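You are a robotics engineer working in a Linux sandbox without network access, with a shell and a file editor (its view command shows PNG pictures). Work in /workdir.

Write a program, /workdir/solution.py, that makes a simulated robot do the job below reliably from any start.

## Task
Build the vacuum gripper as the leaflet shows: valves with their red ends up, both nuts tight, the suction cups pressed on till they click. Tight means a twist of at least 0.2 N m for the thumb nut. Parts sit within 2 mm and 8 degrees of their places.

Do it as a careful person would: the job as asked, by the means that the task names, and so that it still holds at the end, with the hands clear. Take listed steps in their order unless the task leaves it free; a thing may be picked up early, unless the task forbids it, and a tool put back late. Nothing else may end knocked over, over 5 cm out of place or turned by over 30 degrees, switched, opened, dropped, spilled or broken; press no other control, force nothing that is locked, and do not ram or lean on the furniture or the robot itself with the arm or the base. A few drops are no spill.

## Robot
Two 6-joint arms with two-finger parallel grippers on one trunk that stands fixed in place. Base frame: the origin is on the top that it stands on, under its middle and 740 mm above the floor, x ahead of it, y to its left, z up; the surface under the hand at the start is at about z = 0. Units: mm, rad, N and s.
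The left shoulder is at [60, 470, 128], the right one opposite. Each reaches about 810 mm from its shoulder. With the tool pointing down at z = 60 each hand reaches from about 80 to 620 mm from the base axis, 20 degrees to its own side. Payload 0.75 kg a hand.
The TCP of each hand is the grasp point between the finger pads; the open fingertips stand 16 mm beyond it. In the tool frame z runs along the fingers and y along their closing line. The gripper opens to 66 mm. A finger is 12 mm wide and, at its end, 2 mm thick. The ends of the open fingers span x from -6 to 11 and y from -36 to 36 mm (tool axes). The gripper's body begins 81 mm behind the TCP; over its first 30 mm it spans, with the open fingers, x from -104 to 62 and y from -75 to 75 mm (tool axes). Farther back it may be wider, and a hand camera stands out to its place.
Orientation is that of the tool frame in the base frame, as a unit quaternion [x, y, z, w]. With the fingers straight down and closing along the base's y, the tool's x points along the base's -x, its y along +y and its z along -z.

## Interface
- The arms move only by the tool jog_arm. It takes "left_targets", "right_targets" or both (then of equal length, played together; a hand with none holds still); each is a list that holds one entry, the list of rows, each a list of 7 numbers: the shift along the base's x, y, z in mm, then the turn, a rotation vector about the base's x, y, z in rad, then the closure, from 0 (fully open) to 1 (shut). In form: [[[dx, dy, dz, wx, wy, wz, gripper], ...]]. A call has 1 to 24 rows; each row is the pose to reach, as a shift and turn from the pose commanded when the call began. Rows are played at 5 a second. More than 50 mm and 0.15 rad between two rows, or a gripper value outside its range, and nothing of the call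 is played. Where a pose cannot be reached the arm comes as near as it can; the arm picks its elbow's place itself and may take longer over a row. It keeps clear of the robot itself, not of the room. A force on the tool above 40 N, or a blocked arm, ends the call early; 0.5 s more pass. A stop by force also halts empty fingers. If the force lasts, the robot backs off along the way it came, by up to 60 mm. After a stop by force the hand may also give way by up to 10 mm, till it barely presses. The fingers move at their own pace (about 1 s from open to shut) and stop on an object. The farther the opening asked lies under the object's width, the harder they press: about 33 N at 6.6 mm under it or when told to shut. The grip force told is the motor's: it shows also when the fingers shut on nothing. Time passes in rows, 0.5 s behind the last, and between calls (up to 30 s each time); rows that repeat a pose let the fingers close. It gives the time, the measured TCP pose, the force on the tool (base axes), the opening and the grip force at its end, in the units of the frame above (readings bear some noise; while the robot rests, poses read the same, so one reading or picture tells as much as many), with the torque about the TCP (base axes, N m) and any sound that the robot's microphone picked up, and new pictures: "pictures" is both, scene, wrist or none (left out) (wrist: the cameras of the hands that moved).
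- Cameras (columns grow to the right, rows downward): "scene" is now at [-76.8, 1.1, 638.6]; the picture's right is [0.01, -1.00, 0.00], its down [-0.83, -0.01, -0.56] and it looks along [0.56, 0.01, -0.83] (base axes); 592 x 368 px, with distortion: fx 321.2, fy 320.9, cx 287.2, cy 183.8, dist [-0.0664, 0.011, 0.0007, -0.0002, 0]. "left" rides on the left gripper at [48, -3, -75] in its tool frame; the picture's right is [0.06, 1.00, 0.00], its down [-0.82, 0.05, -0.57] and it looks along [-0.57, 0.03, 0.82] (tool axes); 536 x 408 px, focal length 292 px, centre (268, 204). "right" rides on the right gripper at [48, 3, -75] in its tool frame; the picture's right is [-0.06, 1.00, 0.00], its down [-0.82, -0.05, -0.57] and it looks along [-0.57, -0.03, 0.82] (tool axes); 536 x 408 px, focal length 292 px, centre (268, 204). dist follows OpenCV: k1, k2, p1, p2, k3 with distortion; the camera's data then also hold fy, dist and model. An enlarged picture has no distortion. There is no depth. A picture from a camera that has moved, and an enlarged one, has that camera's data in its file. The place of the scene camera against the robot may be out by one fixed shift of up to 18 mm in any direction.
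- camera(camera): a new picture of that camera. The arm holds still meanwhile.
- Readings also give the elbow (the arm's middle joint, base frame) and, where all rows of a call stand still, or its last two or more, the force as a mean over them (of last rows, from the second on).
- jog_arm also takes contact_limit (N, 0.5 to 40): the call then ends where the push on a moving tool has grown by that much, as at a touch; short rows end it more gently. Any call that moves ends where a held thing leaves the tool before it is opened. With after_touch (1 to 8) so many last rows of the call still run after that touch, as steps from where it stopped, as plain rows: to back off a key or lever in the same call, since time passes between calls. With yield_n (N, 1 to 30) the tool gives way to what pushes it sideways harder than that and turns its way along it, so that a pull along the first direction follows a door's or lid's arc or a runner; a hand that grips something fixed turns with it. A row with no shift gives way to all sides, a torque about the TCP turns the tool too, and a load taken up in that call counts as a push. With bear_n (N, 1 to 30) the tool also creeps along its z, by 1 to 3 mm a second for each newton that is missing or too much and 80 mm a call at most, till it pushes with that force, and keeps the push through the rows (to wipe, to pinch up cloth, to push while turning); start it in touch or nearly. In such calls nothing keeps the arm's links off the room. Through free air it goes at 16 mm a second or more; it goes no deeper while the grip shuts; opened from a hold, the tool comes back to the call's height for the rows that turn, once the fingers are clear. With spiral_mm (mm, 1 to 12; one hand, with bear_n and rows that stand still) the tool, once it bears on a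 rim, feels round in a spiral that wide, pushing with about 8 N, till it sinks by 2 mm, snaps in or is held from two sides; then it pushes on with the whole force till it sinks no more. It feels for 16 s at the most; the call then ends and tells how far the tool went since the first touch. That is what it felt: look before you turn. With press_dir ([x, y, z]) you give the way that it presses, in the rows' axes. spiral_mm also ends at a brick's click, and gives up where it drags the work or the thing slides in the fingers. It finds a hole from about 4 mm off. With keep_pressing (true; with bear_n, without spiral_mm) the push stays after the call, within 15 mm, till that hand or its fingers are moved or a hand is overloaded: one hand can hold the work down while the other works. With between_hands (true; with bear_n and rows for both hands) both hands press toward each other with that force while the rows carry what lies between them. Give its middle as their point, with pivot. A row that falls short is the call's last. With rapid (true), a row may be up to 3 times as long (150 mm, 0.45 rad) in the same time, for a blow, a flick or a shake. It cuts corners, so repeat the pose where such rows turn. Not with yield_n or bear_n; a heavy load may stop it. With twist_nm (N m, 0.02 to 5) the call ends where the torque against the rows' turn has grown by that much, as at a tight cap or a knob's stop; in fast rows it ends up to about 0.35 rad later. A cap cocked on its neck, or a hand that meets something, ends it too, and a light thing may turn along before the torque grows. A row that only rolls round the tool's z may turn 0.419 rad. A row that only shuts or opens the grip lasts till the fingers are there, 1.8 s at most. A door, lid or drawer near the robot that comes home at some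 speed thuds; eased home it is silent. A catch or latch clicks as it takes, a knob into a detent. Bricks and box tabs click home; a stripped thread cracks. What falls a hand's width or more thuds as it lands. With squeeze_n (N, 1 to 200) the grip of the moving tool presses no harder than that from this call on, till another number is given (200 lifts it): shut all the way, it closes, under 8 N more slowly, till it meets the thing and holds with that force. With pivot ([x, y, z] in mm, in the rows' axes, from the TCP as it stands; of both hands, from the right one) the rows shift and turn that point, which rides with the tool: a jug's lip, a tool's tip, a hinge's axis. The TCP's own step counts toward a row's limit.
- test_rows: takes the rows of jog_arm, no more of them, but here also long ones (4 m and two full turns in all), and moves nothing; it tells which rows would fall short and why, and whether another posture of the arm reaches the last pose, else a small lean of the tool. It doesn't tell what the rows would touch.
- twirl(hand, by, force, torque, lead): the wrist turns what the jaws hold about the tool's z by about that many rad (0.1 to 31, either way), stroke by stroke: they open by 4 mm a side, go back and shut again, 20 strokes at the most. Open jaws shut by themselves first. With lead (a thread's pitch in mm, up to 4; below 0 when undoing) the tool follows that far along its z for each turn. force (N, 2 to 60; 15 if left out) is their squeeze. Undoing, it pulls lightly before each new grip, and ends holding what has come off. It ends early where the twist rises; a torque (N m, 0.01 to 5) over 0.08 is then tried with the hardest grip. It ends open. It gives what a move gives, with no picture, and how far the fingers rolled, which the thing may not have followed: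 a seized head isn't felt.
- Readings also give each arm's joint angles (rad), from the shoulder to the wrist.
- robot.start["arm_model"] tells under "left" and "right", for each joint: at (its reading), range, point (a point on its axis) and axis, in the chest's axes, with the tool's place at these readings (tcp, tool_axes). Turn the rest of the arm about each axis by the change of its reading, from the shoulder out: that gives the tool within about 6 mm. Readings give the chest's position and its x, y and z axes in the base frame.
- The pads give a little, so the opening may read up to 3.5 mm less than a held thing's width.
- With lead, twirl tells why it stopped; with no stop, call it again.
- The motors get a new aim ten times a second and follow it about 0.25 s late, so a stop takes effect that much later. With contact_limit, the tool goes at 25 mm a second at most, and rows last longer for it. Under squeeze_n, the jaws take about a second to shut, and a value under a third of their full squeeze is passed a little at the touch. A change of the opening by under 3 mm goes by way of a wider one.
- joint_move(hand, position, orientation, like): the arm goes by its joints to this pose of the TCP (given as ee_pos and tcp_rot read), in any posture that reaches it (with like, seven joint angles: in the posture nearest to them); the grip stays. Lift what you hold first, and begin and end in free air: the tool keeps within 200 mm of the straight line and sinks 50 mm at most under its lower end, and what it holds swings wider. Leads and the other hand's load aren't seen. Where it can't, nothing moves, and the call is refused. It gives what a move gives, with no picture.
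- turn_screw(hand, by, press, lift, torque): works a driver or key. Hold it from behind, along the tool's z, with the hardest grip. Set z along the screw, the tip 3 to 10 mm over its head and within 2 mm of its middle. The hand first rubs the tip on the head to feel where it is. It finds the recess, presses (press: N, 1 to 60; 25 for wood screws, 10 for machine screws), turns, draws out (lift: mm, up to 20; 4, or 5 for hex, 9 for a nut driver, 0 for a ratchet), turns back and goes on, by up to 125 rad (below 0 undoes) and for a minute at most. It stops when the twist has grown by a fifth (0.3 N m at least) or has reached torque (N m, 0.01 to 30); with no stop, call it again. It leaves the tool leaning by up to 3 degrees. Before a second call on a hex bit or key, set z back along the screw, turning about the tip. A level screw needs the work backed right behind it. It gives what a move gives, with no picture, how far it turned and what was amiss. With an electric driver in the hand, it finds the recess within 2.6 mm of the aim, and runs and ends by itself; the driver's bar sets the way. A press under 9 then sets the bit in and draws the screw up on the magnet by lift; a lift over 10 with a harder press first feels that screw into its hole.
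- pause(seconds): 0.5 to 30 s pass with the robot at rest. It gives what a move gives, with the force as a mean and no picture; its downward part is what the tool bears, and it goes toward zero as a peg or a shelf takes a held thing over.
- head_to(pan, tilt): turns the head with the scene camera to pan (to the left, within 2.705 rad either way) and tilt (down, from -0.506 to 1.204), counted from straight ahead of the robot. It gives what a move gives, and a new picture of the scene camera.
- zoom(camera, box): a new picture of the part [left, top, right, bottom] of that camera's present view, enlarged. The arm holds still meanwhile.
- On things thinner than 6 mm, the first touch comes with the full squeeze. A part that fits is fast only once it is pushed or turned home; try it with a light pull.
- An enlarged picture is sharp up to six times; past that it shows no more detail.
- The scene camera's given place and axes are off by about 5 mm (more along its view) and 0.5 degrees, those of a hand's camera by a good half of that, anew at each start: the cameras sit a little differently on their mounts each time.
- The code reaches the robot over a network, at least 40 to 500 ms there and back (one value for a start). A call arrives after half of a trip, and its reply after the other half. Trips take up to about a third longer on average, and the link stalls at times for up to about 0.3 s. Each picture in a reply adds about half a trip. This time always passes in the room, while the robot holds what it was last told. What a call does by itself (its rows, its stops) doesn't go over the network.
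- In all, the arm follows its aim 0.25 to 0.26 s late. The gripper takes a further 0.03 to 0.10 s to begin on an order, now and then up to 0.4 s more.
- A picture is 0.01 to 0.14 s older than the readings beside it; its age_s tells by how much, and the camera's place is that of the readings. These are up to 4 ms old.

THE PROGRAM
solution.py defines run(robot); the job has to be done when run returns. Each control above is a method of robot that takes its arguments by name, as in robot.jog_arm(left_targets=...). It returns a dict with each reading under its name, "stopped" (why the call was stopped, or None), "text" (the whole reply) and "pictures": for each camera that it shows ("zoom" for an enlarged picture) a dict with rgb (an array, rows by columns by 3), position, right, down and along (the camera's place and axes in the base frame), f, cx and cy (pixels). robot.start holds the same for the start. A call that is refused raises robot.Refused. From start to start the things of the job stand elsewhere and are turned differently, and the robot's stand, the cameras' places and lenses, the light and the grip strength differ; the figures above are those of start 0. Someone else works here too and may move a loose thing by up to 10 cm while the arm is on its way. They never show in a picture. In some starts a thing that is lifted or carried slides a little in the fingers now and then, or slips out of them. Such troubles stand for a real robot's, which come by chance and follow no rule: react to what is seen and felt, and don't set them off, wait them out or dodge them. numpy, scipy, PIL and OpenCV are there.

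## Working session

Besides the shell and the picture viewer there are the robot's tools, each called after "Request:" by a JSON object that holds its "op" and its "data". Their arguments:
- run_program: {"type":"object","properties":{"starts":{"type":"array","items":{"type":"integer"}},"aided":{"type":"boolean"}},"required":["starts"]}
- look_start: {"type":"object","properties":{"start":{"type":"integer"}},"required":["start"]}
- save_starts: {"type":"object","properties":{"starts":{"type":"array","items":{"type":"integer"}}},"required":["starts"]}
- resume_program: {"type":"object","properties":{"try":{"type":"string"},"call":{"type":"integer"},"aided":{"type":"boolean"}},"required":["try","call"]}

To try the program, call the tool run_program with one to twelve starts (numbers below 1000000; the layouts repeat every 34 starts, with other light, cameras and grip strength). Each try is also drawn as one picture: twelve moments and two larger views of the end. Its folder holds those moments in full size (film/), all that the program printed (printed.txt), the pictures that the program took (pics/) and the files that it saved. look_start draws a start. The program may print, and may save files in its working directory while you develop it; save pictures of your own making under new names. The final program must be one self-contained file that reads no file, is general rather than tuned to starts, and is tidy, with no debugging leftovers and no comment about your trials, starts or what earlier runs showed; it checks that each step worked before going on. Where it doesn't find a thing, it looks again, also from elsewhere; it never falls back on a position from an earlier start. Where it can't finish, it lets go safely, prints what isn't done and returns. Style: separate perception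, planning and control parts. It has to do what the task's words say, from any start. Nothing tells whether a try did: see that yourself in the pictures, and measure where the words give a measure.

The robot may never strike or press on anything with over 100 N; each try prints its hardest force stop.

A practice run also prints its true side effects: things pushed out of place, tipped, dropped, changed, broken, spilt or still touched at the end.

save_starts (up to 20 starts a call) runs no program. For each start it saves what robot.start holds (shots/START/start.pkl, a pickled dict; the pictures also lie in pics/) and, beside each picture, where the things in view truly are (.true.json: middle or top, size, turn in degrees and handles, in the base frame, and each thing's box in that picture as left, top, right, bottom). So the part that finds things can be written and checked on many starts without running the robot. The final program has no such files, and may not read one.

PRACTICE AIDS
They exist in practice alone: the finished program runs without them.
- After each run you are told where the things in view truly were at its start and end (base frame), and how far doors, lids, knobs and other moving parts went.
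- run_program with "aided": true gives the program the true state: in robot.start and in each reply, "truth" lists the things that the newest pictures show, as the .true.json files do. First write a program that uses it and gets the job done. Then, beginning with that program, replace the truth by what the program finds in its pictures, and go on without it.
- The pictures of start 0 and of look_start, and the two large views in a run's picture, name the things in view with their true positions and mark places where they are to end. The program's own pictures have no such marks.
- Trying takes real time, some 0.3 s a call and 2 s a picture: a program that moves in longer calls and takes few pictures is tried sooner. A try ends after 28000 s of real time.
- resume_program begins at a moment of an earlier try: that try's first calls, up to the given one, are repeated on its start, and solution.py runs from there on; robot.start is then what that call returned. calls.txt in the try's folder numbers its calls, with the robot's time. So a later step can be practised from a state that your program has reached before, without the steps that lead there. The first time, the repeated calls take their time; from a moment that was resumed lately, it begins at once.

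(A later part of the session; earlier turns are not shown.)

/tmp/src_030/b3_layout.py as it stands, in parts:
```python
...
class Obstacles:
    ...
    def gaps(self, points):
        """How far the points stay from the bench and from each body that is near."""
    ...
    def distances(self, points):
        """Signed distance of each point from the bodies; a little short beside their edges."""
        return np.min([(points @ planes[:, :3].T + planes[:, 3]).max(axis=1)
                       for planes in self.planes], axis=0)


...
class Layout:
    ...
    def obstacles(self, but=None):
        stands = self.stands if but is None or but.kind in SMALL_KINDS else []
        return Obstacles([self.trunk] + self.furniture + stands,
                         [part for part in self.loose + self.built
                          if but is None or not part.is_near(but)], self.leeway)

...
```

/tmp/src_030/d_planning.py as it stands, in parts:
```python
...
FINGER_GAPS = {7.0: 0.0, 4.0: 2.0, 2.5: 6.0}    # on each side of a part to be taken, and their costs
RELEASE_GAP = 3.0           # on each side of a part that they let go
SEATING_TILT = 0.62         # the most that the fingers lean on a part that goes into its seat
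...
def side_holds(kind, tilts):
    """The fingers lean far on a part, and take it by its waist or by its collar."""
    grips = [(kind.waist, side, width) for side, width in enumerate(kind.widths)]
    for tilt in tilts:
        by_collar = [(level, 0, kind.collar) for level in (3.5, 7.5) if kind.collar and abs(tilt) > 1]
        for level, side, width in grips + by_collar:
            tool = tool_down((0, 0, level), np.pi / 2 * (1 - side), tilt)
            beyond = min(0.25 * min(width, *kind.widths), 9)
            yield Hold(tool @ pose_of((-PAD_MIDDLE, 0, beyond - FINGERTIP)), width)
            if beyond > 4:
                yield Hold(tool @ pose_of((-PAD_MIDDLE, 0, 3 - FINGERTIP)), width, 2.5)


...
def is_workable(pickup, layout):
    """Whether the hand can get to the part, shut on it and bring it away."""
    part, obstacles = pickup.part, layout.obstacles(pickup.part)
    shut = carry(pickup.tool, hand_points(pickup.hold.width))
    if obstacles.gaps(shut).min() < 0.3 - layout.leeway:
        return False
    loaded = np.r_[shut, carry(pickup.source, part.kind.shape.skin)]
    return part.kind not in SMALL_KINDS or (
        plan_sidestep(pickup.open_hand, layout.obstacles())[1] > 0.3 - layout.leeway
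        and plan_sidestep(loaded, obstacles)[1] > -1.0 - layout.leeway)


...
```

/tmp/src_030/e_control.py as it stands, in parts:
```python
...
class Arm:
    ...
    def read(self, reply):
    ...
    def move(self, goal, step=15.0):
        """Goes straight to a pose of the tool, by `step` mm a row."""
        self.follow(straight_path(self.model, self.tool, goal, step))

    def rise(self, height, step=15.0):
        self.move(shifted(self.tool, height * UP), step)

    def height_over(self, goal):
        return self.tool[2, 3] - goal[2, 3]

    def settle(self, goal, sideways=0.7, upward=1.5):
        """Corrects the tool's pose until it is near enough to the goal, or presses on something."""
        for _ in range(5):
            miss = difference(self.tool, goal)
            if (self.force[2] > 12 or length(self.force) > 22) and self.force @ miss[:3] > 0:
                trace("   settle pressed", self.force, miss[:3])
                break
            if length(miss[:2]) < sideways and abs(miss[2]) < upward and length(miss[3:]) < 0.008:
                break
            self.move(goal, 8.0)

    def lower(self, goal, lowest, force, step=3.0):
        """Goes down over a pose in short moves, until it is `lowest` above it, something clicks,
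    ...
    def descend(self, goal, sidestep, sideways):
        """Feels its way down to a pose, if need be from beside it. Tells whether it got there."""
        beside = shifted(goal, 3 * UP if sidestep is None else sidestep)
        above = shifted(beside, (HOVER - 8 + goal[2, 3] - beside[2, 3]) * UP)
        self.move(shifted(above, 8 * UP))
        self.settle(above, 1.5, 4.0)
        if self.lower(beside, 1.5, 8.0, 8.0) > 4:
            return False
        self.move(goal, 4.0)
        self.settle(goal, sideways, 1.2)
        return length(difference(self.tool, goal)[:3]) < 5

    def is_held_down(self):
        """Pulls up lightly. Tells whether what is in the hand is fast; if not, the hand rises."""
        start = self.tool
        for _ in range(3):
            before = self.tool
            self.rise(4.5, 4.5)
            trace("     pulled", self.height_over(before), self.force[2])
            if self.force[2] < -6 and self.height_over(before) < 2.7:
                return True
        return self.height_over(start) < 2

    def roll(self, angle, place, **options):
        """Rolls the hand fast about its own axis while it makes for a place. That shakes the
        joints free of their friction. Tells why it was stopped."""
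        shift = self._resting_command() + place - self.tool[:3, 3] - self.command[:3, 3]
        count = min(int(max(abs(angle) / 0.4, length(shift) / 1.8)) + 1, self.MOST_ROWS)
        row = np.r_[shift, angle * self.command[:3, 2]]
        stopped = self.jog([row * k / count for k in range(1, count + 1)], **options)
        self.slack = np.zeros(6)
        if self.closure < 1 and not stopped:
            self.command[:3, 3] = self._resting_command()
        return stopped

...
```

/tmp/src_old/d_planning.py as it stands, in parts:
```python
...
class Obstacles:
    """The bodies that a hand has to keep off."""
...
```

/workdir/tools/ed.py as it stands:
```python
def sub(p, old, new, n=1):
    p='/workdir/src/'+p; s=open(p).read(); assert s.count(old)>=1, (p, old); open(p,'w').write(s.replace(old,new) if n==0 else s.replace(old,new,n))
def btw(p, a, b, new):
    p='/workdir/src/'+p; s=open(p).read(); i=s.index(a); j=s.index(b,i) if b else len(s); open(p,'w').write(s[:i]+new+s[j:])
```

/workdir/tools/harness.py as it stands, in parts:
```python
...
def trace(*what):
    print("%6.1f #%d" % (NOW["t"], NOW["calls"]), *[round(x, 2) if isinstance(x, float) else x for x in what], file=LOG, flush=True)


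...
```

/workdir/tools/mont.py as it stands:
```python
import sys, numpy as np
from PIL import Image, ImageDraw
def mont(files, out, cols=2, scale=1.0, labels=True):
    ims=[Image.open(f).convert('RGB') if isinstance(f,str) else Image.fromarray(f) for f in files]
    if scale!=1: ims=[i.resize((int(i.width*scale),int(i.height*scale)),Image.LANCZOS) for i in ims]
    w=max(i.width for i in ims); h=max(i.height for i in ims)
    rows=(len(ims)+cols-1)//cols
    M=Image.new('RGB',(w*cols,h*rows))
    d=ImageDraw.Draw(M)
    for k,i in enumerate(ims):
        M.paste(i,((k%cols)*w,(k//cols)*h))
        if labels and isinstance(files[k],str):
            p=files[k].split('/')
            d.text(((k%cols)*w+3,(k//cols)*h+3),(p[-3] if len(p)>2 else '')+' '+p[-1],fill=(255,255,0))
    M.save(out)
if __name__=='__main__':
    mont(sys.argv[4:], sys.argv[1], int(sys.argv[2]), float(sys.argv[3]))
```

```bash
cd /workdir; grep -n -B12 -A6 "stopped\|force" runs/030_start42/log.txt | grep -v "lower" | cut -c1-230 | head -80
```

```text
14-  86.3 #52 DROPPED gasket flat [261.79 322.68   0.  ]
15-  86.3 #52 SETBACK test drop []
16-  88.9 #57    stand [77.09 98.36] [195.69 222.7    0.06] 73 299
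17-  88.9 #57 survey gas96 cup98 lar98 lar97 lar97 lar97 sma90 sma88 thu93 thu91 1 4
18-  93.6 #59    refined 372 374
19-  93.6 #59 FETCH gasket left tilt 0 20 7.0 upright [263. 325.  13.] seat [0. 0.]
20-  96.1 #61    refined 242 243
21-  96.1 #61    seen [ 0.91 -1.59 -0.86 -0.14 -0.35 -0.11] upright 1.0
26: 105.3 #69    [jog_arm] stopped in row 2 (left hand): the force on the tool passed its limit at 47 N (the readings are from after the stop); the commanded pose is now the measured one stopped in row 2 (left hand): the force on 
27: 105.3 #69 SETBACK the left arm was stopped: stopped in row 2 (left hand): the force on the tool passed its limit at 47 N (the readings are from after the stop); the commanded pose is now the measured one []
28- 108.0 #74    stand [76.35 98.27] [196.04 223.61   0.08] 73 299
29- 108.0 #74 survey gas96 cup98 lar98 lar97 lar97 lar97 sma91 sma88 thu93 thu93 1 4
30- 108.0 #74 FETCH gasket left tilt 0 20 7.0 upright [259. 322.  19.] seat [0. 0.]
31- 117.5 #77    refined 249 253
32- 117.5 #77    seen [ 6.03  0.58 -5.42 -0.04  0.03 -0.34] upright 0.98
33- 117.5 #77 FETCH gasket left tilt 8 20 7.0 upright [265. 323.  14.] seat [0. 0.]
34- 118.7 #79    refined 227 230
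35- 118.7 #79    seen [-0.04  0.27  0.05 -0.04  0.06  0.05] upright 0.99
40: 127.8 #87    [jog_arm] stopped in row 2 (left hand): the force on the tool passed its limit at 48 N (the readings are from after the stop); the commanded pose is now the measured one stopped in row 2 (left hand): the force on 
41: 127.8 #87 SETBACK the left arm was stopped: stopped in row 2 (left hand): the force on the tool passed its limit at 48 N (the readings are from after the stop); the commanded pose is now the measured one []
42- 135.0 #93    stand [77.45 97.55] [195.6  222.85   0.1 ] 73 299
43- 135.0 #93 survey gas96 cup98 lar98 lar97 lar97 lar97 sma90 sma88 thu93 thu92 1 4
44- 135.0 #93 FETCH gasket left tilt 16 20 7.0 upright [264. 319.  19.] seat [0. 0.]
45- 144.8 #96    refined 268 268
46- 144.8 #96    seen [ 6.5   0.32 -5.64 -0.13 -0.28 -0.39] upright 1.0
47- 144.8 #96 FETCH gasket left tilt 16 20 7.0 upright [270. 320.  13.] seat [0. 0.]
--
358- 761.0 #568    seen [-0.42 -1.23  0.15  0.2  -0.25  0.69] lying 0.96
363- 771.0 #578    gripped 29.2 [-0.63 -0.08 -0.17]
364- 771.0 #578 DELIVER small cup seat [187. -50.  42.] lean 0 tool 32 1
365- 777.9 #581    held small cup [2.57 0.22 0.99] [-4.38  1.25 -0.  ] 72 86 0.95
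366- 777.9 #581    assembly [-0.13  0.86 -0.77] 0.02 70 70
367- 777.9 #581 DELIVER small cup seat [187. -49.  42.] lean 0 tool 31 2
368- 778.8 #583    held small cup
369- 778.8 #583    assembly [-0.25 -0.61 -0.81] 0.09 51 52
370: 780.6 #584    [jog_arm] stopped in row 1 (right hand): the held thing left the tool; the commanded pose is now the measured one stopped in row 1 (right hand): the held thing left the tool; the commanded pose is now the measur
371: 780.6 #584 SETBACK the right arm was stopped: stopped in row 1 (right hand): the held thing left the tool; the commanded pose is now the measured one []
372- 780.6 #584 LOST small cup [181.19 -41.89 102.7 ]
373- 789.0 #591    stand [191.79  97.08] [205.63 272.24   1.09] 251 304
374- 789.0 #591    stand [190.58  95.92] [ 235.05 -339.07   -0.7 ] 284 337
375- 789.0 #591 survey sma(lying)80 2 4
376- 794.4 #593    refined [-1.25 -0.45  0.15] lean 77 149 157 [0.95 0.98 0.  ] 0.96
377- 794.4 #593 FETCH small cup right tilt 47 31.6 4.0 lying [154. -83.  12.] seat [ 0. 32.]
```

```bash
cd /workdir; sed -n 1,70p runs/030_start42/log.txt | cut -c1-200; ls runs/030_start42 | head -40
```

```text
  50.8 #28 errors 10 [-3.04  0.87 -0.62  6.33 -3.83  0.84 -0.57  0.96 -9.81 -0.46  2.51  0.17  0.06  0.01  0.1   0.02] [ 0.27 -0.18 -0.23]
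  50.8 #28 errors 10 [-0.09  1.12 -0.76 -0.77  0.33 -0.73 -1.3  -0.13 -5.21 -2.15 -3.49 -2.71 -1.19 -0.31  0.03 -0.  ] [ 0.12  0.18 -1.02]
  62.1 #34 scene [ 0.01  0.01  0.01 -0.    0.05  0.  ] 725 795
  62.1 #34 survey gas97 cup98 lar98 lar97 lar97 lar97 sma91 sma88 eje81 thu93 thu93 fil91 val91 val90 val89 val88 val88 val86 0 4
  62.1 #34 FETCH gasket left tilt 0 20 7.0 upright [202. 270.  19.] seat [0. 0.]
  68.2 #36    refined 236 239
  68.2 #36    seen [ 3.99  0.27 -2.52 -0.12  0.17 -0.21] upright 0.99
  73.3 #41      lower [ 0.53 -0.48 22.59] [0.3, -0.1, 1.4] 34.0 0
  74.2 #42      lower [ 0.61  1.25 13.47] [0.7, -0.8, 1.3] 34.0 0
  75.2 #43      lower [-0.4   0.49  4.54] [0.5, -0.9, 1.8] 34.0 0
  76.0 #44      lower [-0.61  0.13  0.1 ] [-0.4, -0.9, 1.3] 34.0 0
  78.1 #46    gripped 19.5 [-0.55 -0.9  -0.12]
  79.5 #48    assembly [-0.55  0.31  0.79] 0.07 602 636
  86.3 #52 DROPPED gasket flat [261.79 322.68   0.  ]
  86.3 #52 SETBACK test drop []
  88.9 #57    stand [77.09 98.36] [195.69 222.7    0.06] 73 299
  88.9 #57 survey gas96 cup98 lar98 lar97 lar97 lar97 sma90 sma88 thu93 thu91 1 4
  93.6 #59    refined 372 374
  93.6 #59 FETCH gasket left tilt 0 20 7.0 upright [263. 325.  13.] seat [0. 0.]
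  96.1 #61    refined 242 243
  96.1 #61    seen [ 0.91 -1.59 -0.86 -0.14 -0.35 -0.11] upright 1.0
 101.3 #65      lower [ 0.2  -0.13 20.66] [-0.2, -0.5, 2.0] 33.6 0
 102.3 #66      lower [ 0.17 -0.13 12.57] [0.2, 0.1, 1.5] 33.6 0
 103.2 #67      lower [0.02 0.03 3.94] [0.4, -0.6, 4.3] 33.6 0
 104.0 #68      lower [ 0.59 -0.17  3.04] [-3.1, 3.1, 24.1] 33.0 1
 105.3 #69    [jog_arm] stopped in row 2 (left hand): the force on the tool passed its limit at 47 N (the readings are from after the stop); the commanded pose is now the measured one stopped in row 2
 105.3 #69 SETBACK the left arm was stopped: stopped in row 2 (left hand): the force on the tool passed its limit at 47 N (the readings are from after the stop); the commanded pose is now the measured
 108.0 #74    stand [76.35 98.27] [196.04 223.61   0.08] 73 299
 108.0 #74 survey gas96 cup98 lar98 lar97 lar97 lar97 sma91 sma88 thu93 thu93 1 4
 108.0 #74 FETCH gasket left tilt 0 20 7.0 upright [259. 322.  19.] seat [0. 0.]
 117.5 #77    refined 249 253
 117.5 #77    seen [ 6.03  0.58 -5.42 -0.04  0.03 -0.34] upright 0.98
 117.5 #77 FETCH gasket left tilt 8 20 7.0 upright [265. 323.  14.] seat [0. 0.]
 118.7 #79    refined 227 230
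 118.7 #79    seen [-0.04  0.27  0.05 -0.04  0.06  0.05] upright 0.99
 124.0 #83      lower [-0.7  0.2 19.5] [0.6, 0.1, 2.0] 34.2 0
 124.9 #84      lower [-0.79  0.09 11.5 ] [0.5, -0.4, 2.0] 34.2 0
 125.9 #85      lower [0.21 1.32 3.96] [-3.2, 2.7, 14.5] 33.6 0
 126.7 #86      lower [ 2.44 -0.35  3.66] [-3.7, 4.3, 25.1] 33.6 1
 127.8 #87    [jog_arm] stopped in row 2 (left hand): the force on the tool passed its limit at 48 N (the readings are from after the stop); the commanded pose is now the measured one stopped in row 2
 127.8 #87 SETBACK the left arm was stopped: stopped in row 2 (left hand): the force on the tool passed its limit at 48 N (the readings are from after the stop); the commanded pose is now the measured
 135.0 #93    stand [77.45 97.55] [195.6  222.85   0.1 ] 73 299
 135.0 #93 survey gas96 cup98 lar98 lar97 lar97 lar97 sma90 sma88 thu93 thu92 1 4
 135.0 #93 FETCH gasket left tilt 16 20 7.0 upright [264. 319.  19.] seat [0. 0.]
 144.8 #96    refined 268 268
 144.8 #96    seen [ 6.5   0.32 -5.64 -0.13 -0.28 -0.39] upright 1.0
 144.8 #96 FETCH gasket left tilt 16 20 7.0 upright [270. 320.  13.] seat [0. 0.]
 145.8 #98    refined 250 253
 145.8 #98    seen [-0.16 -0.28 -0.36 -0.04  0.07  0.01] upright 0.99
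 151.3 #102      lower [-0.38  0.79 23.73] [-0.4, -0.8, 1.5] 34.4 0
 152.3 #103      lower [ 0.12 -0.29 14.5 ] [0.6, 0.2, 2.0] 34.4 0
 153.2 #104      lower [0.2  0.22 7.38] [1.0, 0.0, 0.9] 34.4 0
 154.0 #105      lower [ 0.03 -0.76  0.  ] [1.0, -0.5, 1.6] 34.4 0
 156.4 #107    gripped 19.7 [ 0.05 -0.93 -0.15]
 157.8 #109    assembly [-0.6   0.28  0.71] 0.07 603 636
 157.8 #109 DELIVER gasket seat [216. -38.  30.] lean 0 tool 16 1
 162.7 #111    held gasket [ 1.35  0.12 -0.4 ] [-0.32 -0.07 -0.2 ] 106 111 1.03
 167.0 #117    layer [-0.49  0.38 -0.19  0.31 -0.05  0.27] 120 136
 171.0 #123    layer [ 0.44 -0.33  0.37  0.07 -0.    0.11] 121 135
 172.1 #124      lower [ 0.12  0.21 17.73] [1.4, -4.4, -2.3] 19.5 0
 173.1 #125      lower [-0.74 -0.61 14.87] [0.9, -1.6, -0.5] 19.5 0
 174.1 #126      lower [-0.61 -0.31 10.13] [0.3, -0.6, 1.3] 19.5 0
 175.0 #127      lower [0.7  0.41 4.14] [-0.2, -2.0, 0.6] 19.5 0
 176.0 #128      lower [0.32 0.31 0.77] [-1.1, 0.8, 4.4] 19.5 0
 178.2 #131    in seat [0.67 0.86 0.91 0.44 0.1  0.05] 188 205
 178.2 #131    seated True ('fiber gas', [-1.6, -0.1, 0.5], 0)
 178.2 #131 FETCH cup plate right tilt 0 22 7.0 upright [ 234. -339.   25.] seat [0. 0.]
 185.8 #134    refined 183 192
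 185.8 #134    seen [ 3.29 -0.18  2.64 -0.47  0.48 -0.15] upright 0.95
 190.6 #139      lower [-0.73  1.   19.72] [0.8, -0.4, 1.7] 35.9 0
calls.txt
film
film.png
log.txt
o_0034_survey.jpg
o_0036_sight_gasket.jpg
o_0048_assembly.jpg
o_0057_survey.jpg
o_0059_sight_gasket.jpg
o_0061_sight_gasket.jpg
o_0074_survey.jpg
o_0077_sight_gasket.jpg
o_0079_sight_gasket.jpg
o_0093_survey.jpg
o_0096_sight_gasket.jpg
o_0098_sight_gasket.jpg
o_0109_assembly.jpg
o_0111_held_gasket.jpg
o_0117_layer.jpg
o_0123_layer.jpg
o_0131_seated_gasket.jpg
o_0134_sight_cup_plate.jpg
o_0146_assembly.jpg
o_0148_held_cup_plate.jpg
o_0150_held_cup_plate.jpg
o_0156_layer.jpg
o_0159_layer.jpg
o_0163_held_cup_plate.jpg
o_0168_layer.jpg
o_0174_layer.jpg
o_0181_seated_cup_plate.jpg
o_0186_survey.jpg
o_0188_sight_large_cup.jpg
o_0207_survey.jpg
o_0209_sight_large_cup.jpg
o_0212_sight_large_cup.jpg
o_0223_held_large_cup.jpg
o_0232_sight_large_cup.jpg
o_0243_assembly.jpg
o_0243_held_large_cup.jpg
```

```bash
cd /workdir; python tools/mont.py v/a.png 2 0.75 runs/030_start42/o_0057_survey.jpg runs/030_start42/o_0061_sight_gasket.jpg runs/030_start42/o_0059_sight_gasket.jpg runs/030_start42/o_0098_sight_gasket.jpg
```

```text
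(no output)
```

View /workdir/v/a.png

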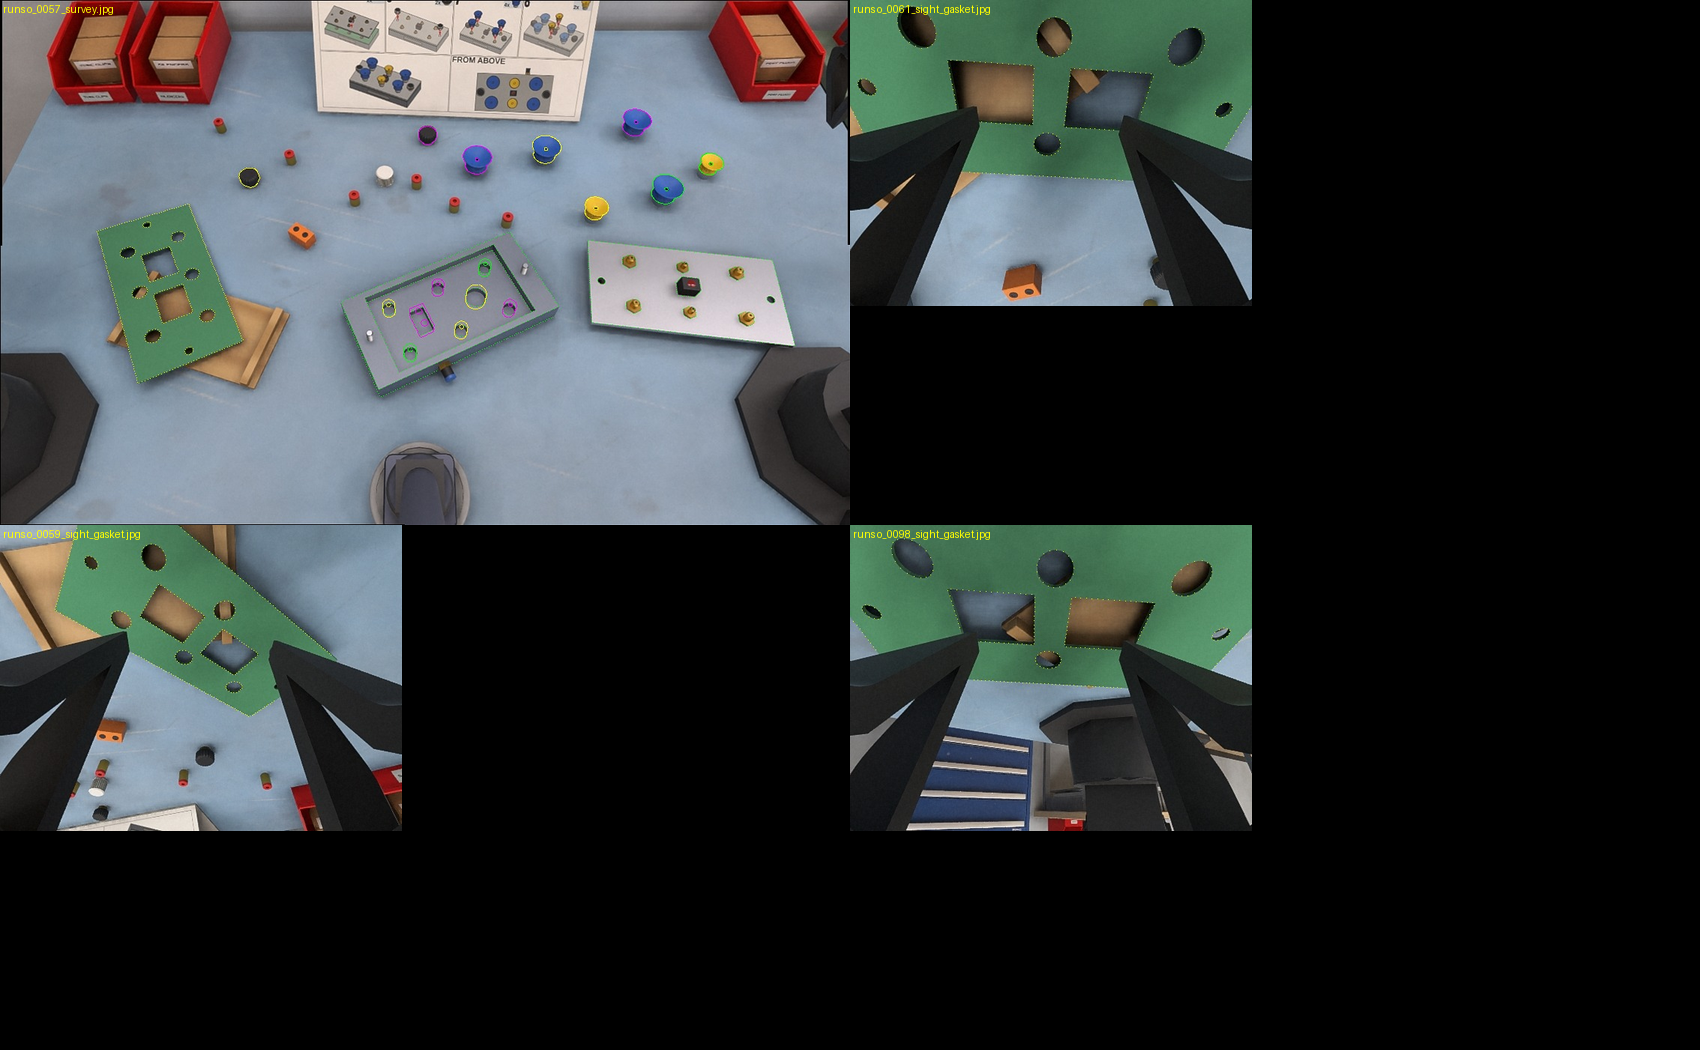

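```bash
cd /workdir; grep -v "lower\|stand \[" runs/030_start36/log.txt | grep -n "SETBACK\|DROPPED\|FETCH\|survey\|LEEWAY\|missed\|LOST\|seated" | cut -c1-150 | sed -n 8,90p
```

```text
27: 133.2 #90    seated True ('fiber gas', [-2.4, 1.8, 0.5], 0)
28: 133.2 #90 FETCH cup plate right tilt 8 18 7.0 upright [ 141. -282.   22.] seat [0. 0.]
46: 191.6 #148    seated True ('cup plate', [-1.0, 1.4, 0.0], 0)
47: 195.7 #153 survey lar98 lar98 lar97 lar97 sma90 sma83 thu90 thu90 2 4
48: 195.7 #153 FETCH large cup right tilt 8 41.8 7.0 upright [ 468. -370.   18.] seat [-68.  32.]
53: 219.5 #168 DROPPED large cup [297.  39. 112.] 17 18
54: 219.5 #168 SETBACK test drop []
55: 219.5 #168 LOST large cup [317.48  52.21 146.67]
56: 224.5 #174 survey lar98 lar98 lar97 lar(lying)84 sma90 sma83 2 4
58: 231.1 #176 FETCH large cup right tilt 32 41.8 7.0 lying [426. -11.  14.] seat [-68.  32.]
61: 271.4 #199    missed False 56.9 [-19.55 -19.76   2.51] [0.1 3.1 8.9]
62: 271.4 #199 SETBACK the fingers don't get hold of the large cup []
63: 281.3 #205 survey lar98 lar98 lar97 lar(lying)84 sma91 sma83 2 4
65: 287.4 #207 FETCH large cup left tilt 105 41.8 7.0 lying [425. -17.  16.] seat [-68.  32.]
72: 334.7 #234 FETCH large cup right tilt 0 41.8 7.0 upright [ 495. -260.   18.] seat [-68. -32.]
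81: 368.8 #262    seated True ('large suc', [-0.0, 1.9, 0.0], 0)
82: 368.8 #262 FETCH large cup right tilt 0 41.8 7.0 upright [ 480. -195.   18.] seat [ 68. -32.]
87: 388.6 #276 DROPPED large cup [265. -98. 127.] 8 11
88: 388.6 #276 SETBACK test drop []
89: 388.6 #276 LOST large cup [279.25 -87.84 168.14]
90: 392.9 #282 survey lar98 lar95 lar(lying)87 sma91 sma83 2 4
93: 405.8 #287 FETCH large cup right tilt 0 41.8 7.0 upright [ 264. -101.   57.] seat [68. 32.]
102: 434.1 #310    seated True ('large suc', [-0.7, 0.5, 0.0], 0)
103: 434.1 #310 FETCH large cup right tilt 0 41.8 7.0 upright [ 372. -205.   18.] seat [ 68. -32.]
108: 453.8 #325 DROPPED large cup [237. -98. 125.] 11 13
109: 453.8 #325 SETBACK test drop [('large suction cup', [259.0, -80.0, 55.0], 78)]
110: 453.8 #325 LOST large cup [237.07 -78.19 164.92]
111: 458.3 #331 survey lar(lying)87 lar(lying)85 sma90 sma83 2 4
114: 471.8 #336 FETCH large cup right tilt 62 20 7.0 lying [260. -82.  56.] seat [ 68. -32.]
117: 499.5 #349    missed True 28.3 [ 0.85  0.37 -0.04] [-3.5 -4.7  1.3]
118: 499.5 #349 SETBACK the fingers don't get hold of the large cup [('large suction cup', [262.0, -79.0, 55.0], 77)]
119: 504.7 #355 survey lar(lying)87 lar(lying)85 sma90 sma83 2 4
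122: 518.1 #360 FETCH large cup right tilt 90 20 7.0 lying [262. -81.  56.] seat [ 68. -32.]
130: 561.6 #382 FETCH large cup right tilt 24 41.8 7.0 lying [114.  48.  15.] seat [-68.  32.]
142: 618.5 #418    seated False ('large suc', [-65.2, 0.3, 0.0], 0)
143: 618.5 #418 SETBACK the large cup isn't in its place [('large suction cup', [366.0, -223.0, 16.0], 78)]
144: 622.2 #423 survey lar(lying)85 sma90 sma83 2 4
147: 640.7 #431 SETBACK the large cup isn't where it was seen [('large suction cup', [366.0, -223.0, 16.0], 78)]
148: 646.6 #436 survey lar(lying)85 sma90 sma83 2 4
151: 664.8 #444 FETCH large cup left tilt 105 20 7.0 upside down [265.  46.  62.] seat [-68.  32.]
154: 678.7 #446 FETCH large cup left tilt 40 41.8 7.0 lying [279.  48.  62.] seat [-68.  32.]
157: 695.5 #450 FETCH large cup left tilt 62 20 7.0 lying [278.  48.  56.] seat [-68.  32.]
161: 720.1 #459    missed True 28.8 [ 0.04  1.41 -1.73] [-0.6  3.1  2.7]
162: 720.1 #459 SETBACK the fingers don't get hold of the large cup [('large suction cup', [366.0, -223.0, 16.0], 78)]
164: 735.2 #467 survey lar(lying)85 sma90 sma83 2 4
167: 753.6 #475 SETBACK the large cup isn't where it was seen [('large suction cup', [366.0, -223.0, 16.0], 78)]
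168: 759.6 #480 survey lar(lying)85 sma90 sma83 2 4
171: 777.6 #488 FETCH large cup left tilt 105 20 7.0 upside down [266.  47.  62.] seat [-68.  32.]
174: 792.8 #490 FETCH large cup left tilt 47 41.8 4.0 lying [278.  50.  62.] seat [-68.  32.]
176: 800.4 #492 SETBACK the large cup isn't where it was seen [('large suction cup', [366.0, -223.0, 16.0], 78)]
177: 807.1 #497 survey lar(lying)85 sma90 sma83 2 4
178: 900.8 #544 SETBACK a large cup is nowhere to be seen [('large suction cup', [366.0, -223.0, 16.0], 78)]
179: 903.8 #549 survey lar(lying)85 sma91 sma83 2 4
181: 908.0 #551 FETCH large cup right tilt 47 41.8 7.0 lying [ 367. -223.   16.] seat [ 68. -32.]
187: 938.9 #573 FETCH large cup right tilt 0 41.8 7.0 upright [ 465. -400.   18.] seat [ 68. -32.]
196: 974.4 #598    seated True ('large suc', [-0.7, 1.6, 0.0], 0)
198: 989.2 #607 SETBACK the large cup isn't where it was seen []
199: 995.1 #612 survey sma91 sma83 2 4
201:1001.4 #616 SETBACK the large cup isn't where it was seen []
202:1006.8 #621 survey sma91 sma83 2 4
204:1013.3 #625 FETCH large cup left tilt 105 20 7.0 upside down [266.  47.  62.] seat [-68.  32.]
207:1027.8 #627 FETCH large cup left tilt 40 41.8 4.0 lying [278.  51.  62.] seat [-68.  32.]
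210:1044.6 #631 FETCH large cup left tilt 62 20 7.0 lying [278.  50.  56.] seat [-68.  32.]
214:1073.8 #642    missed True 28.8 [ 0.69 -0.52  0.64] [-1.2  1.2  0.1]
215:1073.8 #642 SETBACK the fingers don't get hold of the large cup []
216:1085.5 #649 survey sma91 sma83 2 4
218:1121.7 #667 FETCH large cup left tilt 120 20 7.0 upside down [264.  48.  63.] seat [-68.  32.]
221:1135.7 #669 FETCH large cup right tilt 62 20 7.0 lying [277.  52.  63.] seat [-68.  32.]
225:1173.2 #680    missed True 27.1 [ 1.64 -0.24 -0.69] [0.4 0.1 4. ]
226:1173.2 #680 SETBACK the fingers don't get hold of the large cup []
227:1182.2 #687 survey sma91 sma83 2 4
229:1188.6 #691 SETBACK the large cup isn't where it was seen []
230:1195.1 #696 survey sma90 sma83 2 4
231:1299.7 #747 SETBACK a large cup is nowhere to be seen []
232:1302.7 #752 survey sma91 sma83 2 4
234:1308.7 #756 SETBACK the large cup isn't where it was seen []
235:1314.5 #761 survey sma91 sma83 2 4
237:1321.0 #765 FETCH large cup left tilt 120 20 7.0 upside down [266.  46.  61.] seat [-68.  32.]
240:1335.3 #767 FETCH large cup left tilt 90 20 7.0 lying [276.  49.  53.] seat [-68.  32.]
246:1372.9 #785 DROPPED large cup [302.  45. 113.] 9 26
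247:1372.9 #785 SETBACK test drop []
248:1372.9 #785 LOST large cup [277.28  49.39 157.26]
249:1377.4 #791 survey lar(upside down)88 sma91 sma83 2 4
```

```bash
cd /workdir; grep -v "lower\|stand \[" runs/030_start44/log.txt | grep -B8 -A8 "no free way" | cut -c1-170; echo; grep -v "lower\|stand \[" runs/030_start40/log.txt | grep -B8 -A3 "LOST" | cut -c1-170
```

```text
 341.7 #241 DROPPED large cup [185.  -6. 125.] 17 20
 341.7 #241 SETBACK test drop [('large suction cup', [42.0, 135.0, 16.0], 76)]
 341.7 #241 LOST large cup [162.25 -27.78 165.13]
 346.5 #247 survey lar(lying)86 lar(upside down)85 sma93 sma87 2 5
 352.8 #249    refined [-1.01 -1.45 -0.93] lean 75 146 204 [0.72 0.98 0.  ] 0.82
 362.4 #252    refined [-0.39  0.14  0.52] lean 180 105 115 [0.91 0.96 0.  ] 0.93
 362.4 #252 FETCH large cup left tilt 47 41.8 7.0 lying [ 43. 132.  15.] seat [-68. -32.]
 367.8 #253    route -3.16 20.0
 367.8 #253 SETBACK there is no free way for the hand [('large suction cup', [42.0, 135.0, 16.0], 76)]
 367.8 #257 survey lar(lying)86 lar(upside down)85 sma93 sma87 2 4
 374.1 #259    refined [-1.   -1.81 -0.39] lean 75 145 202 [0.72 0.98 0.  ] 0.82
 382.9 #262    refined [0.1  0.28 0.65] lean 179 104 115 [0.9  0.97 0.  ] 0.93
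 382.9 #262 FETCH large cup left tilt 90 20 7.0 lying [ 43. 132.  16.] seat [-68. -32.]
 414.6 #266    refined [-0.57  0.36  0.19] lean 76 115 166 [0.69 0.99 0.  ] 0.81
 414.6 #266    seen [-0.67  0.49  0.06  0.81 -0.44  0.48] lying 0.81
 425.3 #275    missed True 27.2 [-0.55  0.7  -1.01] [0.2 0.9 1.7]
 425.3 #275 SETBACK the fingers don't get hold of the large cup [('large suction cup', [41.0, 135.0, 16.0], 76)]

 215.2 #135 survey lar97 lar97 lar97 lar95 sma92 sma84 thu91 thu86 2 4
 215.2 #135 FETCH large cup left tilt 16 41.8 7.0 upright [400.  -3.  18.] seat [68. 32.]
 223.2 #137    refined [ 0.47 -0.66  0.57] lean 0 157 160 [0.98 1.   0.  ] 0.99
 223.2 #137    seen [ 0.48 -0.66  0.57  0.02 -0.01  0.01] upright 0.99
 236.4 #148    gripped 38.9 [-0.58  0.52  0.24]
 236.4 #148 DELIVER large cup seat [252.  26.  42.] lean 0 tool 16 1
 243.3 #152 DROPPED large cup [275.  15. 127.] 6 9
 243.3 #152 SETBACK test drop []
 243.3 #152 LOST large cup [264.91 -19.46 169.  ]
 248.5 #158 survey lar98 lar97 lar96 lar95 sma92 sma84 2 4
 255.6 #160    refined [-0.24 -0.35 -0.14] lean 0 149 151 [0.99 1.   0.  ] 0.99
 255.6 #160 FETCH large cup left tilt 0 41.8 7.0 upright [276.  13.  57.] seat [68. 32.]
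--
 281.4 #181    seated True ('large suc', [1.8, 1.9, 0.0], 0)
 281.4 #181 FETCH large cup right tilt 8 41.8 7.0 upright [424. -70.  18.] seat [ 68. -32.]
 290.7 #184    refined [-0.82 -0.72  0.93] lean 0 149 150 [0.99 1.   0.  ] 1.0
 290.7 #184    seen [-0.81 -0.7   0.93  0.06 -0.04  0.  ] upright 1.0
 302.2 #194    gripped 39.1 [ 0.22 -0.94  0.15]
 302.2 #194 DELIVER large cup seat [311.  -1.  42.] lean 0 tool 8 1
 309.1 #198 DROPPED large cup [308.  -1. 107.] 6 7
 309.1 #198 SETBACK test drop [('large suction cup', [285.0, -4.0, 55.0], 75)]
 309.1 #198 LOST large cup [305.68   8.61 146.75]
 314.3 #204 survey lar97 lar96 lar(lying)87 sma92 sma84 2 4
 321.3 #206    refined [ 0.3  -1.41 -0.01] lean 75 135 139 [0.97 0.97 0.  ] 0.97
 321.3 #206 FETCH large cup left tilt 90 20 7.0 lying [283.  -6.  55.] seat [ 68. -32.]
--
 396.7 #243 DELIVER large cup seat [310.  -1.  42.] lean 0 tool 32 1
 405.2 #246    held large cup [0.54 0.08 0.81] [-4.74 -1.86 -0.  ] 105 116 0.99
 405.2 #246    assembly [-0.81 -0.2  -1.14] 0.0 76 81
 405.2 #246 DELIVER large cup seat [309.  -2.  42.] lean 0 tool 34 2
 406.6 #248    held large cup [ 0.27 -0.13 -0.22] [-1.43 -1.7  -0.  ] 102 115 1.0
 406.6 #248    assembly [-0.82 -0.42 -1.58] -0.1 74 77
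 413.5 #254    [jog_arm] stopped in row 1 (left hand): the held thing left the tool; the commanded pose is now the measured one stopped in row 1 (left hand): the held thi
 413.5 #254 SETBACK the left arm was stopped: stopped in row 1 (left hand): the held thing left the tool; the commanded pose is now the measured one [('large suction cup'
 413.5 #254 LOST large cup [297.87  -0.5   91.02]
 423.9 #261 survey lar97 lar96 lar(lying)84 sma92 sma84 2 4
 431.7 #263    refined [-38.1    3.96  67.44] lean 162 68 90 [0.76 0.99 0.  ] 0.77
 431.7 #263 FETCH large cup right tilt 120 20 7.0 upside down [328.   6.  84.] seat [ 68. -32.]
--
 495.0 #290    seated True ('large suc', [2.6, 2.2, 0.0], 0)
 495.0 #290 FETCH large cup right tilt 0 41.8 7.0 upright [ 467. -344.   18.] seat [-68. -32.]
 503.1 #293    refined [-0.21 -0.61  0.78] lean 0 140 146 [0.96 1.   0.  ] 0.98
 503.1 #293    seen [-0.21 -0.6   0.78  0.03  0.01 -0.  ] upright 0.98
 515.1 #303    gripped 40.7 [ 0.72 -0.26  0.  ]
 515.1 #303 DELIVER large cup seat [ 251. -125.   42.] lean 0 tool 0 1
 523.2 #307 DROPPED large cup [ 252. -120.  110.] 12 13
 523.2 #307 SETBACK test drop [('large suction cup', [248.0, -99.0, 55.0], 77)]
 523.2 #307 LOST large cup [ 262.85 -127.49  149.56]
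 527.6 #313 survey lar96 lar(lying)81 sma92 sma84 2 4
 534.2 #315    refined [ 0.77 -0.24  0.21] lean 77 157 213 [0.74 0.96 0.  ] 0.83
 534.2 #315 FETCH large cup right tilt 32 41.8 7.0 lying [ 246. -100.   55.] seat [-68. -32.]
--
 570.6 #340    seated True ('large suc', [2.7, 2.4, 0.0], 0)
 570.6 #340 FETCH large cup right tilt 0 41.8 7.0 upright [ 462. -411.   18.] seat [-68.  32.]
 575.2 #342    refined [-1.58 -1.38  0.55] lean 0 140 146 [0.96 1.   0.  ] 0.98
 575.2 #342    seen [-1.59 -1.38  0.55 -0.    0.02  0.  ] upright 0.98
 586.4 #351    gripped 40.5 [ 0.18 -0.85 -0.22]
 586.4 #351 DELIVER large cup seat [194. -96.  42.] lean 0 tool 0 1
 597.2 #356 DROPPED large cup [195. -95. 109.] 24 25
 597.2 #356 SETBACK test drop []
 597.2 #356 LOST large cup [ 191.48 -120.37  147.56]
 601.7 #362 survey lar92 sma92 sma84 2 4
 608.1 #364    refined [ 3.59 -1.59 -7.26] lean 0 150 150 [1.   0.99 0.  ] 1.0
 608.1 #364 FETCH large cup right tilt 0 41.8 7.0 upright [194. -96.  62.] seat [-68.  32.]
--
 638.4 #389    seated True ('large suc', [59.8, -25.9, 0.0], 0)
 638.4 #389 FETCH small cup right tilt 8 31.6 7.0 upright [ 171. -306.   16.] seat [  0. -32.]
 644.4 #391    refined [-0.61 -0.63  1.36] lean 0 110 114 [0.96 1.   0.  ] 0.98
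 644.4 #391    seen [-0.6  -0.63  1.36  0.01 -0.   -0.  ] upright 0.98
 656.0 #401    gripped 30.4 [-0.32 -0.19  0.18]
 656.0 #401 DELIVER small cup seat [281. -62.  42.] lean 0 tool 8 1
 663.0 #405 DROPPED small cup [ 256. -135.  146.] 10 17
 663.0 #405 SETBACK test drop []
 663.0 #405 LOST small cup [ 259.2  -143.59  185.91]
 667.6 #411 survey sma91 sma84 2 4
 673.6 #413    refined [-1.31 -1.23 10.15] lean 61 68 87 [0.78 0.91 0.  ] 0.75
 708.2 #415    refined [-0.19 -1.35  0.59] lean 0 119 120 [0.99 0.99 0.  ] 0.99
--
 781.6 #445    seated True ('cup plate', [30.7, -11.4, -13.0], 0)
 781.6 #445 FETCH small cup right tilt 0 31.6 7.0 upright [ 530. -331.   17.] seat [  0. -32.]
 787.3 #447    refined [-0.22 -0.01  0.56] lean 0 101 109 [0.93 0.99 0.  ] 0.95
 787.3 #447    seen [-0.21 -0.01  0.56 -0.   -0.02 -0.  ] upright 0.95
 798.0 #456    gripped 30.4 [ 0.18 -0.7   0.18]
 798.0 #456 DELIVER small cup seat [282. -62.  42.] lean 0 tool 0 1
 806.3 #460 DROPPED small cup [281. -59. 121.] 13 15
 806.3 #460 SETBACK test drop []
 806.3 #460 LOST small cup [270.55 -43.06 160.56]
 811.0 #466 survey sma92 2 4
 817.3 #468    refined [ 5.03 -2.43 -6.73] lean 1 120 120 [1.   0.98 0.  ] 0.99
 817.3 #468 FETCH small cup right tilt 0 31.6 7.0 upright [281. -62.  60.] seat [  0. -32.]
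```

```bash
cd /workdir; R=runs/030_start36; awk '/#38[0-9] /,/#431/' $R/log.txt | grep -v "stand \[" | cut -c1-150 | head -50; ls $R | grep "o_04[0-5]"; python tools/mont.py v/a.png 3 0.9 $(ls $R/o_0{39,40,41}*_{held,seated}* $R/o_0444* $R/o_0446* $R/o_0450* 2>/dev/null)
```

```text
 561.6 #382    refined [ 2.72  2.08 -0.34] lean 77 177 194 [0.91 1.   0.  ] 0.95
 561.6 #382 FETCH large cup right tilt 24 41.8 7.0 lying [114.  48.  15.] seat [-68.  32.]
 569.7 #385    refined [-0.13  0.37  2.01] lean 75 146 146 [1.   0.99 0.  ] 1.0
 569.7 #385    seen [ 0.31  0.23  0.26 -1.61  0.08 -1.48] lying 1.0
 574.3 #389      lower [-0.78  0.19 20.96] [-0.7, 0.3, 0.9] 55.7 0
 575.5 #390      lower [ 0.94  0.12 12.24] [-1.4, 1.4, 2.3] 55.7 0
 576.5 #391      lower [ 1.24 -1.1   4.6 ] [-0.1, 1.4, 1.7] 55.7 0
 577.3 #392      lower [-0.25 -0.11 -1.11] [0.0, 1.4, 1.6] 55.7 0
 579.9 #394    gripped 38.9 [-0.66 -0.96  0.13]
 579.9 #394 DELIVER large cup seat [299.  36.  42.] lean 0 tool 24 1
 589.6 #397    held large cup [-0.4  -0.01  0.26] [-0.07 -1.41 -0.  ] 101 109 1.02
 589.6 #397    assembly [-0.08  0.78  0.08] 0.16 71 74
 595.1 #403      lower [-0.16  0.55  9.31] [-0.4, 0.2, 7.2] 38.9 0
 596.2 #404      lower [-0.46  0.86  9.23] [-1.3, -2.2, 8.3] 38.9 1
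 597.2 #405      lower [-0.34  0.87  9.17] [-1.8, -4.9, 9.0] 38.9 2
 598.2 #406      lower [0.07 0.95 9.13] [-2.1, -4.4, 10.7] 38.9 3
 599.2 #407      lower [0.42 1.03 9.37] [-2.8, -6.4, 10.3] 38.9 4
 600.2 #408      lower [0.51 1.14 9.15] [-1.1, -0.1, 15.3] 38.9 5
 601.2 #409      pulled 0.16 -0.2
 602.3 #410      pulled -0.02 -2.4
 603.3 #411      pulled 0.74 -1.8
 605.6 #414    in seat [-0.17 -0.11 -0.01  0.05 -0.05  0.01] 9 146
 618.5 #418    in seat [ 0.95 -0.16  0.24  0.02  0.1   0.  ] 5 151
 618.5 #418    seated False ('large suc', [-65.2, 0.3, 0.0], 0)
 618.5 #418 SETBACK the large cup isn't in its place [('large suction cup', [366.0, -223.0, 16.0], 78)]
 622.2 #423 survey lar(lying)85 sma90 sma83 2 4
 634.1 #428    refined [ 1.19  0.7  -0.66] lean 77 179 191 [0.94 1.   0.  ] 0.96
 640.7 #431    refined [-11.46   7.82  10.62] lean 119 34 69 [0.49 0.73 0.  ] 0.51
o_0414_seated_large_cup.jpg
o_0418_seated_large_cup.jpg
o_0423_survey.jpg
o_0428_sight_large_cup.jpg
o_0431_sight_large_cup.jpg
o_0436_survey.jpg
o_0441_sight_large_cup.jpg
o_0444_sight_large_cup.jpg
o_0446_sight_large_cup.jpg
o_0450_sight_large_cup.jpg
o_0452_sight_large_cup.jpg
```

View /workdir/v/a.png

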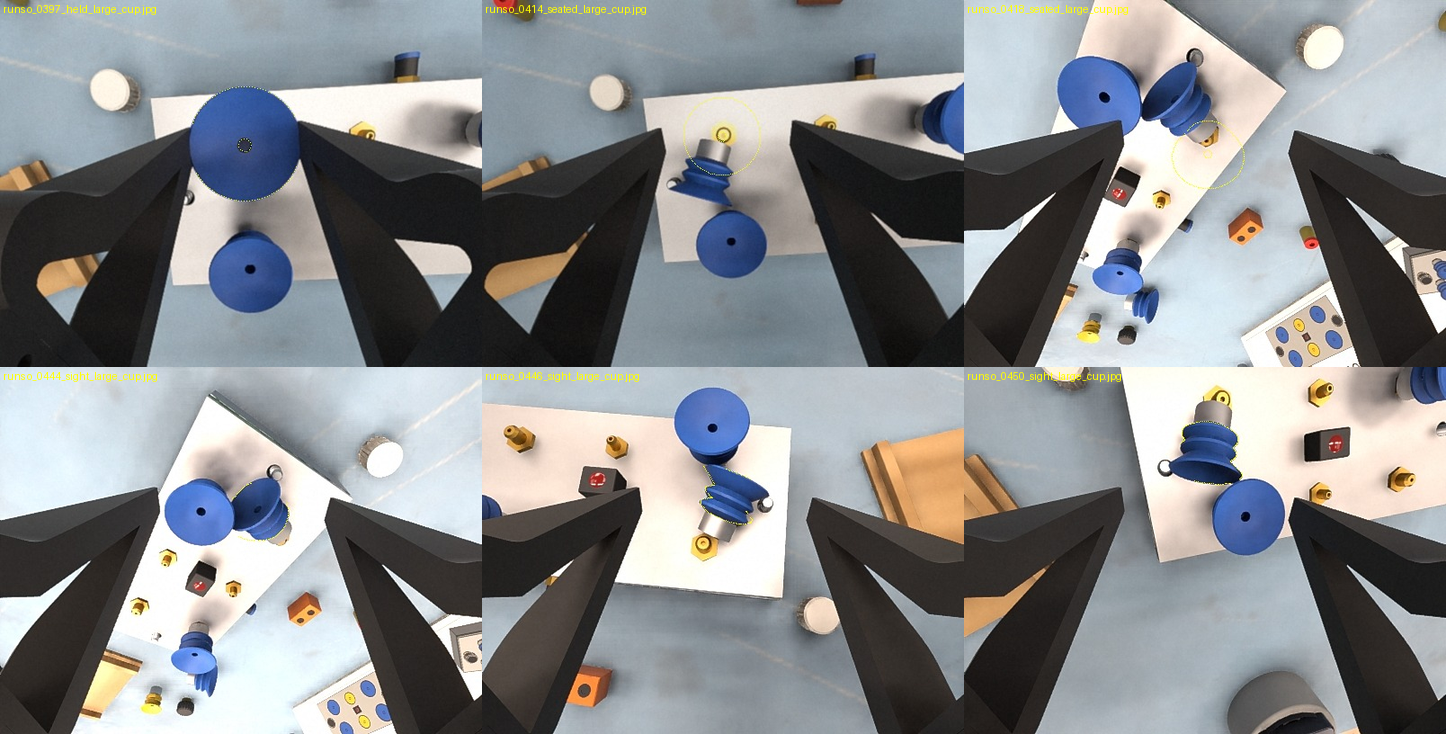

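```bash
cd /workdir; cat > /tmp/e1.py <<'EOF'
exec(open('tools/ed.py').read())
sub('src/d_planning.py', '''        by_collar = [(level, 0, kind.collar) for level in (3.5, 7.5) if kind.collar and abs(tilt) > 1]
''', '''        by_collar = [(3.5, 0, kind.collar)] if kind.collar and abs(tilt) > 1 else []
''')
sub('src/d_planning.py', '''    if obstacles.gaps(shut).min() < 0.3 - layout.leeway:
        return False
''', '''    if (obstacles.gaps(shut).min() < 0.3 - layout.leeway
            or Obstacles([layout.trunk], []).distances(pickup.open_hand).min() < SELF_GAP):
        return False
''')
sub('src/d_planning.py', '''RELEASE_GAP = 3.0 ''', '''SELF_GAP = 11.0             # that the robot keeps between a hand and its own trunk
RELEASE_GAP = 3.0 ''')
sub('src/e_control.py', '''    def settle(self, goal, sideways=0.7, upward=1.5):''', '''    def settle(self, goal, sideways=0.7, upward=1.5, step=8.0):''')
sub('src/e_control.py', '''            self.move(goal, 8.0)

    def lower''', '''            self.move(goal, step)

    def lower''')
sub('src/e_control.py', '''        self.move(goal, 4.0)
        self.settle(goal, sideways, 1.2)
''', '''        self.settle(goal, sideways, 1.2, 4.0)
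''')
btw('src/e_control.py', '''        start = self.tool
        for _ in range(3):
            before''', '''    def roll(self''', '''        start = self.tool
        for _ in range(10):
            before = self.tool
            self.rise(4.5, 4.5)
            trace("     pulled", self.height_over(before), self.force[2])
            if self.force[2] < -6 and self.height_over(before) < 2.7:
                return True
            if self.height_over(start) > 8:
                return False
        return True

''')
EOF
cat tools/ed.py; grep -h "pulled" runs/029*/log.txt runs/026*/log.txt | awk '{print $4, $5}' | sort -n -k2 | awk '{printf "%s/%s ", $1, $2}' | cut -c1-2500
```

```text
def sub(p, old, new, n=1):
    p='/workdir/src/'+p; s=open(p).read(); assert s.count(old)>=1, (p, old); open(p,'w').write(s.replace(old,new) if n==0 else s.replace(old,new,n))
def btw(p, a, b, new):
    p='/workdir/src/'+p; s=open(p).read(); i=s.index(a); j=s.index(b,i) if b else len(s); open(p,'w').write(s[:i]+new+s[j:])
1.62/-15.6 0.47/-15.2 1.85/-15.1 0.73/-14.7 1.0/-14.5 1.61/-14.5 1.68/-14.5 1.73/-14.5 0.29/-14.4 1.07/-14.4 1.75/-14.3 0.21/-14.2 0.76/-14.2 2.5/-14.2 0.93/-14.1 2.96/-14.1 0.26/-14.0 0.91/-14.0 3.02/-14.0 0.12/-13.9 0.78/-13.9 1.89/-13.9 -0.03/-13.8 0.11/-13.6 0.79/-13.6 1.36/-13.5 0.91/-13.4 0.07/-13.2 0.26/-13.2 0.34/-13.2 1.55/-13.1 0.13/-13.0 0.57/-13.0 0.53/-12.5 0.14/-11.8 1.91/-10.9 1.36/-6.5 1.62/-5.5 0.6/-5.3 1.34/-3.8 1.98/-3.8 0.15/-3.6 0.4/-3.6 5.64/-3.5 1.58/-3.4 2.55/-3.1 3.94/-2.9 5.79/-2.9 2.07/-2.7 4.79/-2.7 6.1/-2.7 3.02/-2.5 4.71/-2.5 3.46/-2.3 1.14/-2.2 5.77/-2.2 3.62/-2.1 1.02/-1.9 0.2/-1.8 1.8/-1.8 3.23/-1.7 1.3/-1.1 3.22/-1.1 1.09/-0.6 2.42/-0.5 0.24/-0.3 0.75/0.0 1.87/0.8 0.49/0.9 0.67/2.4 -0.02/3.3 0.62/5.2 
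```

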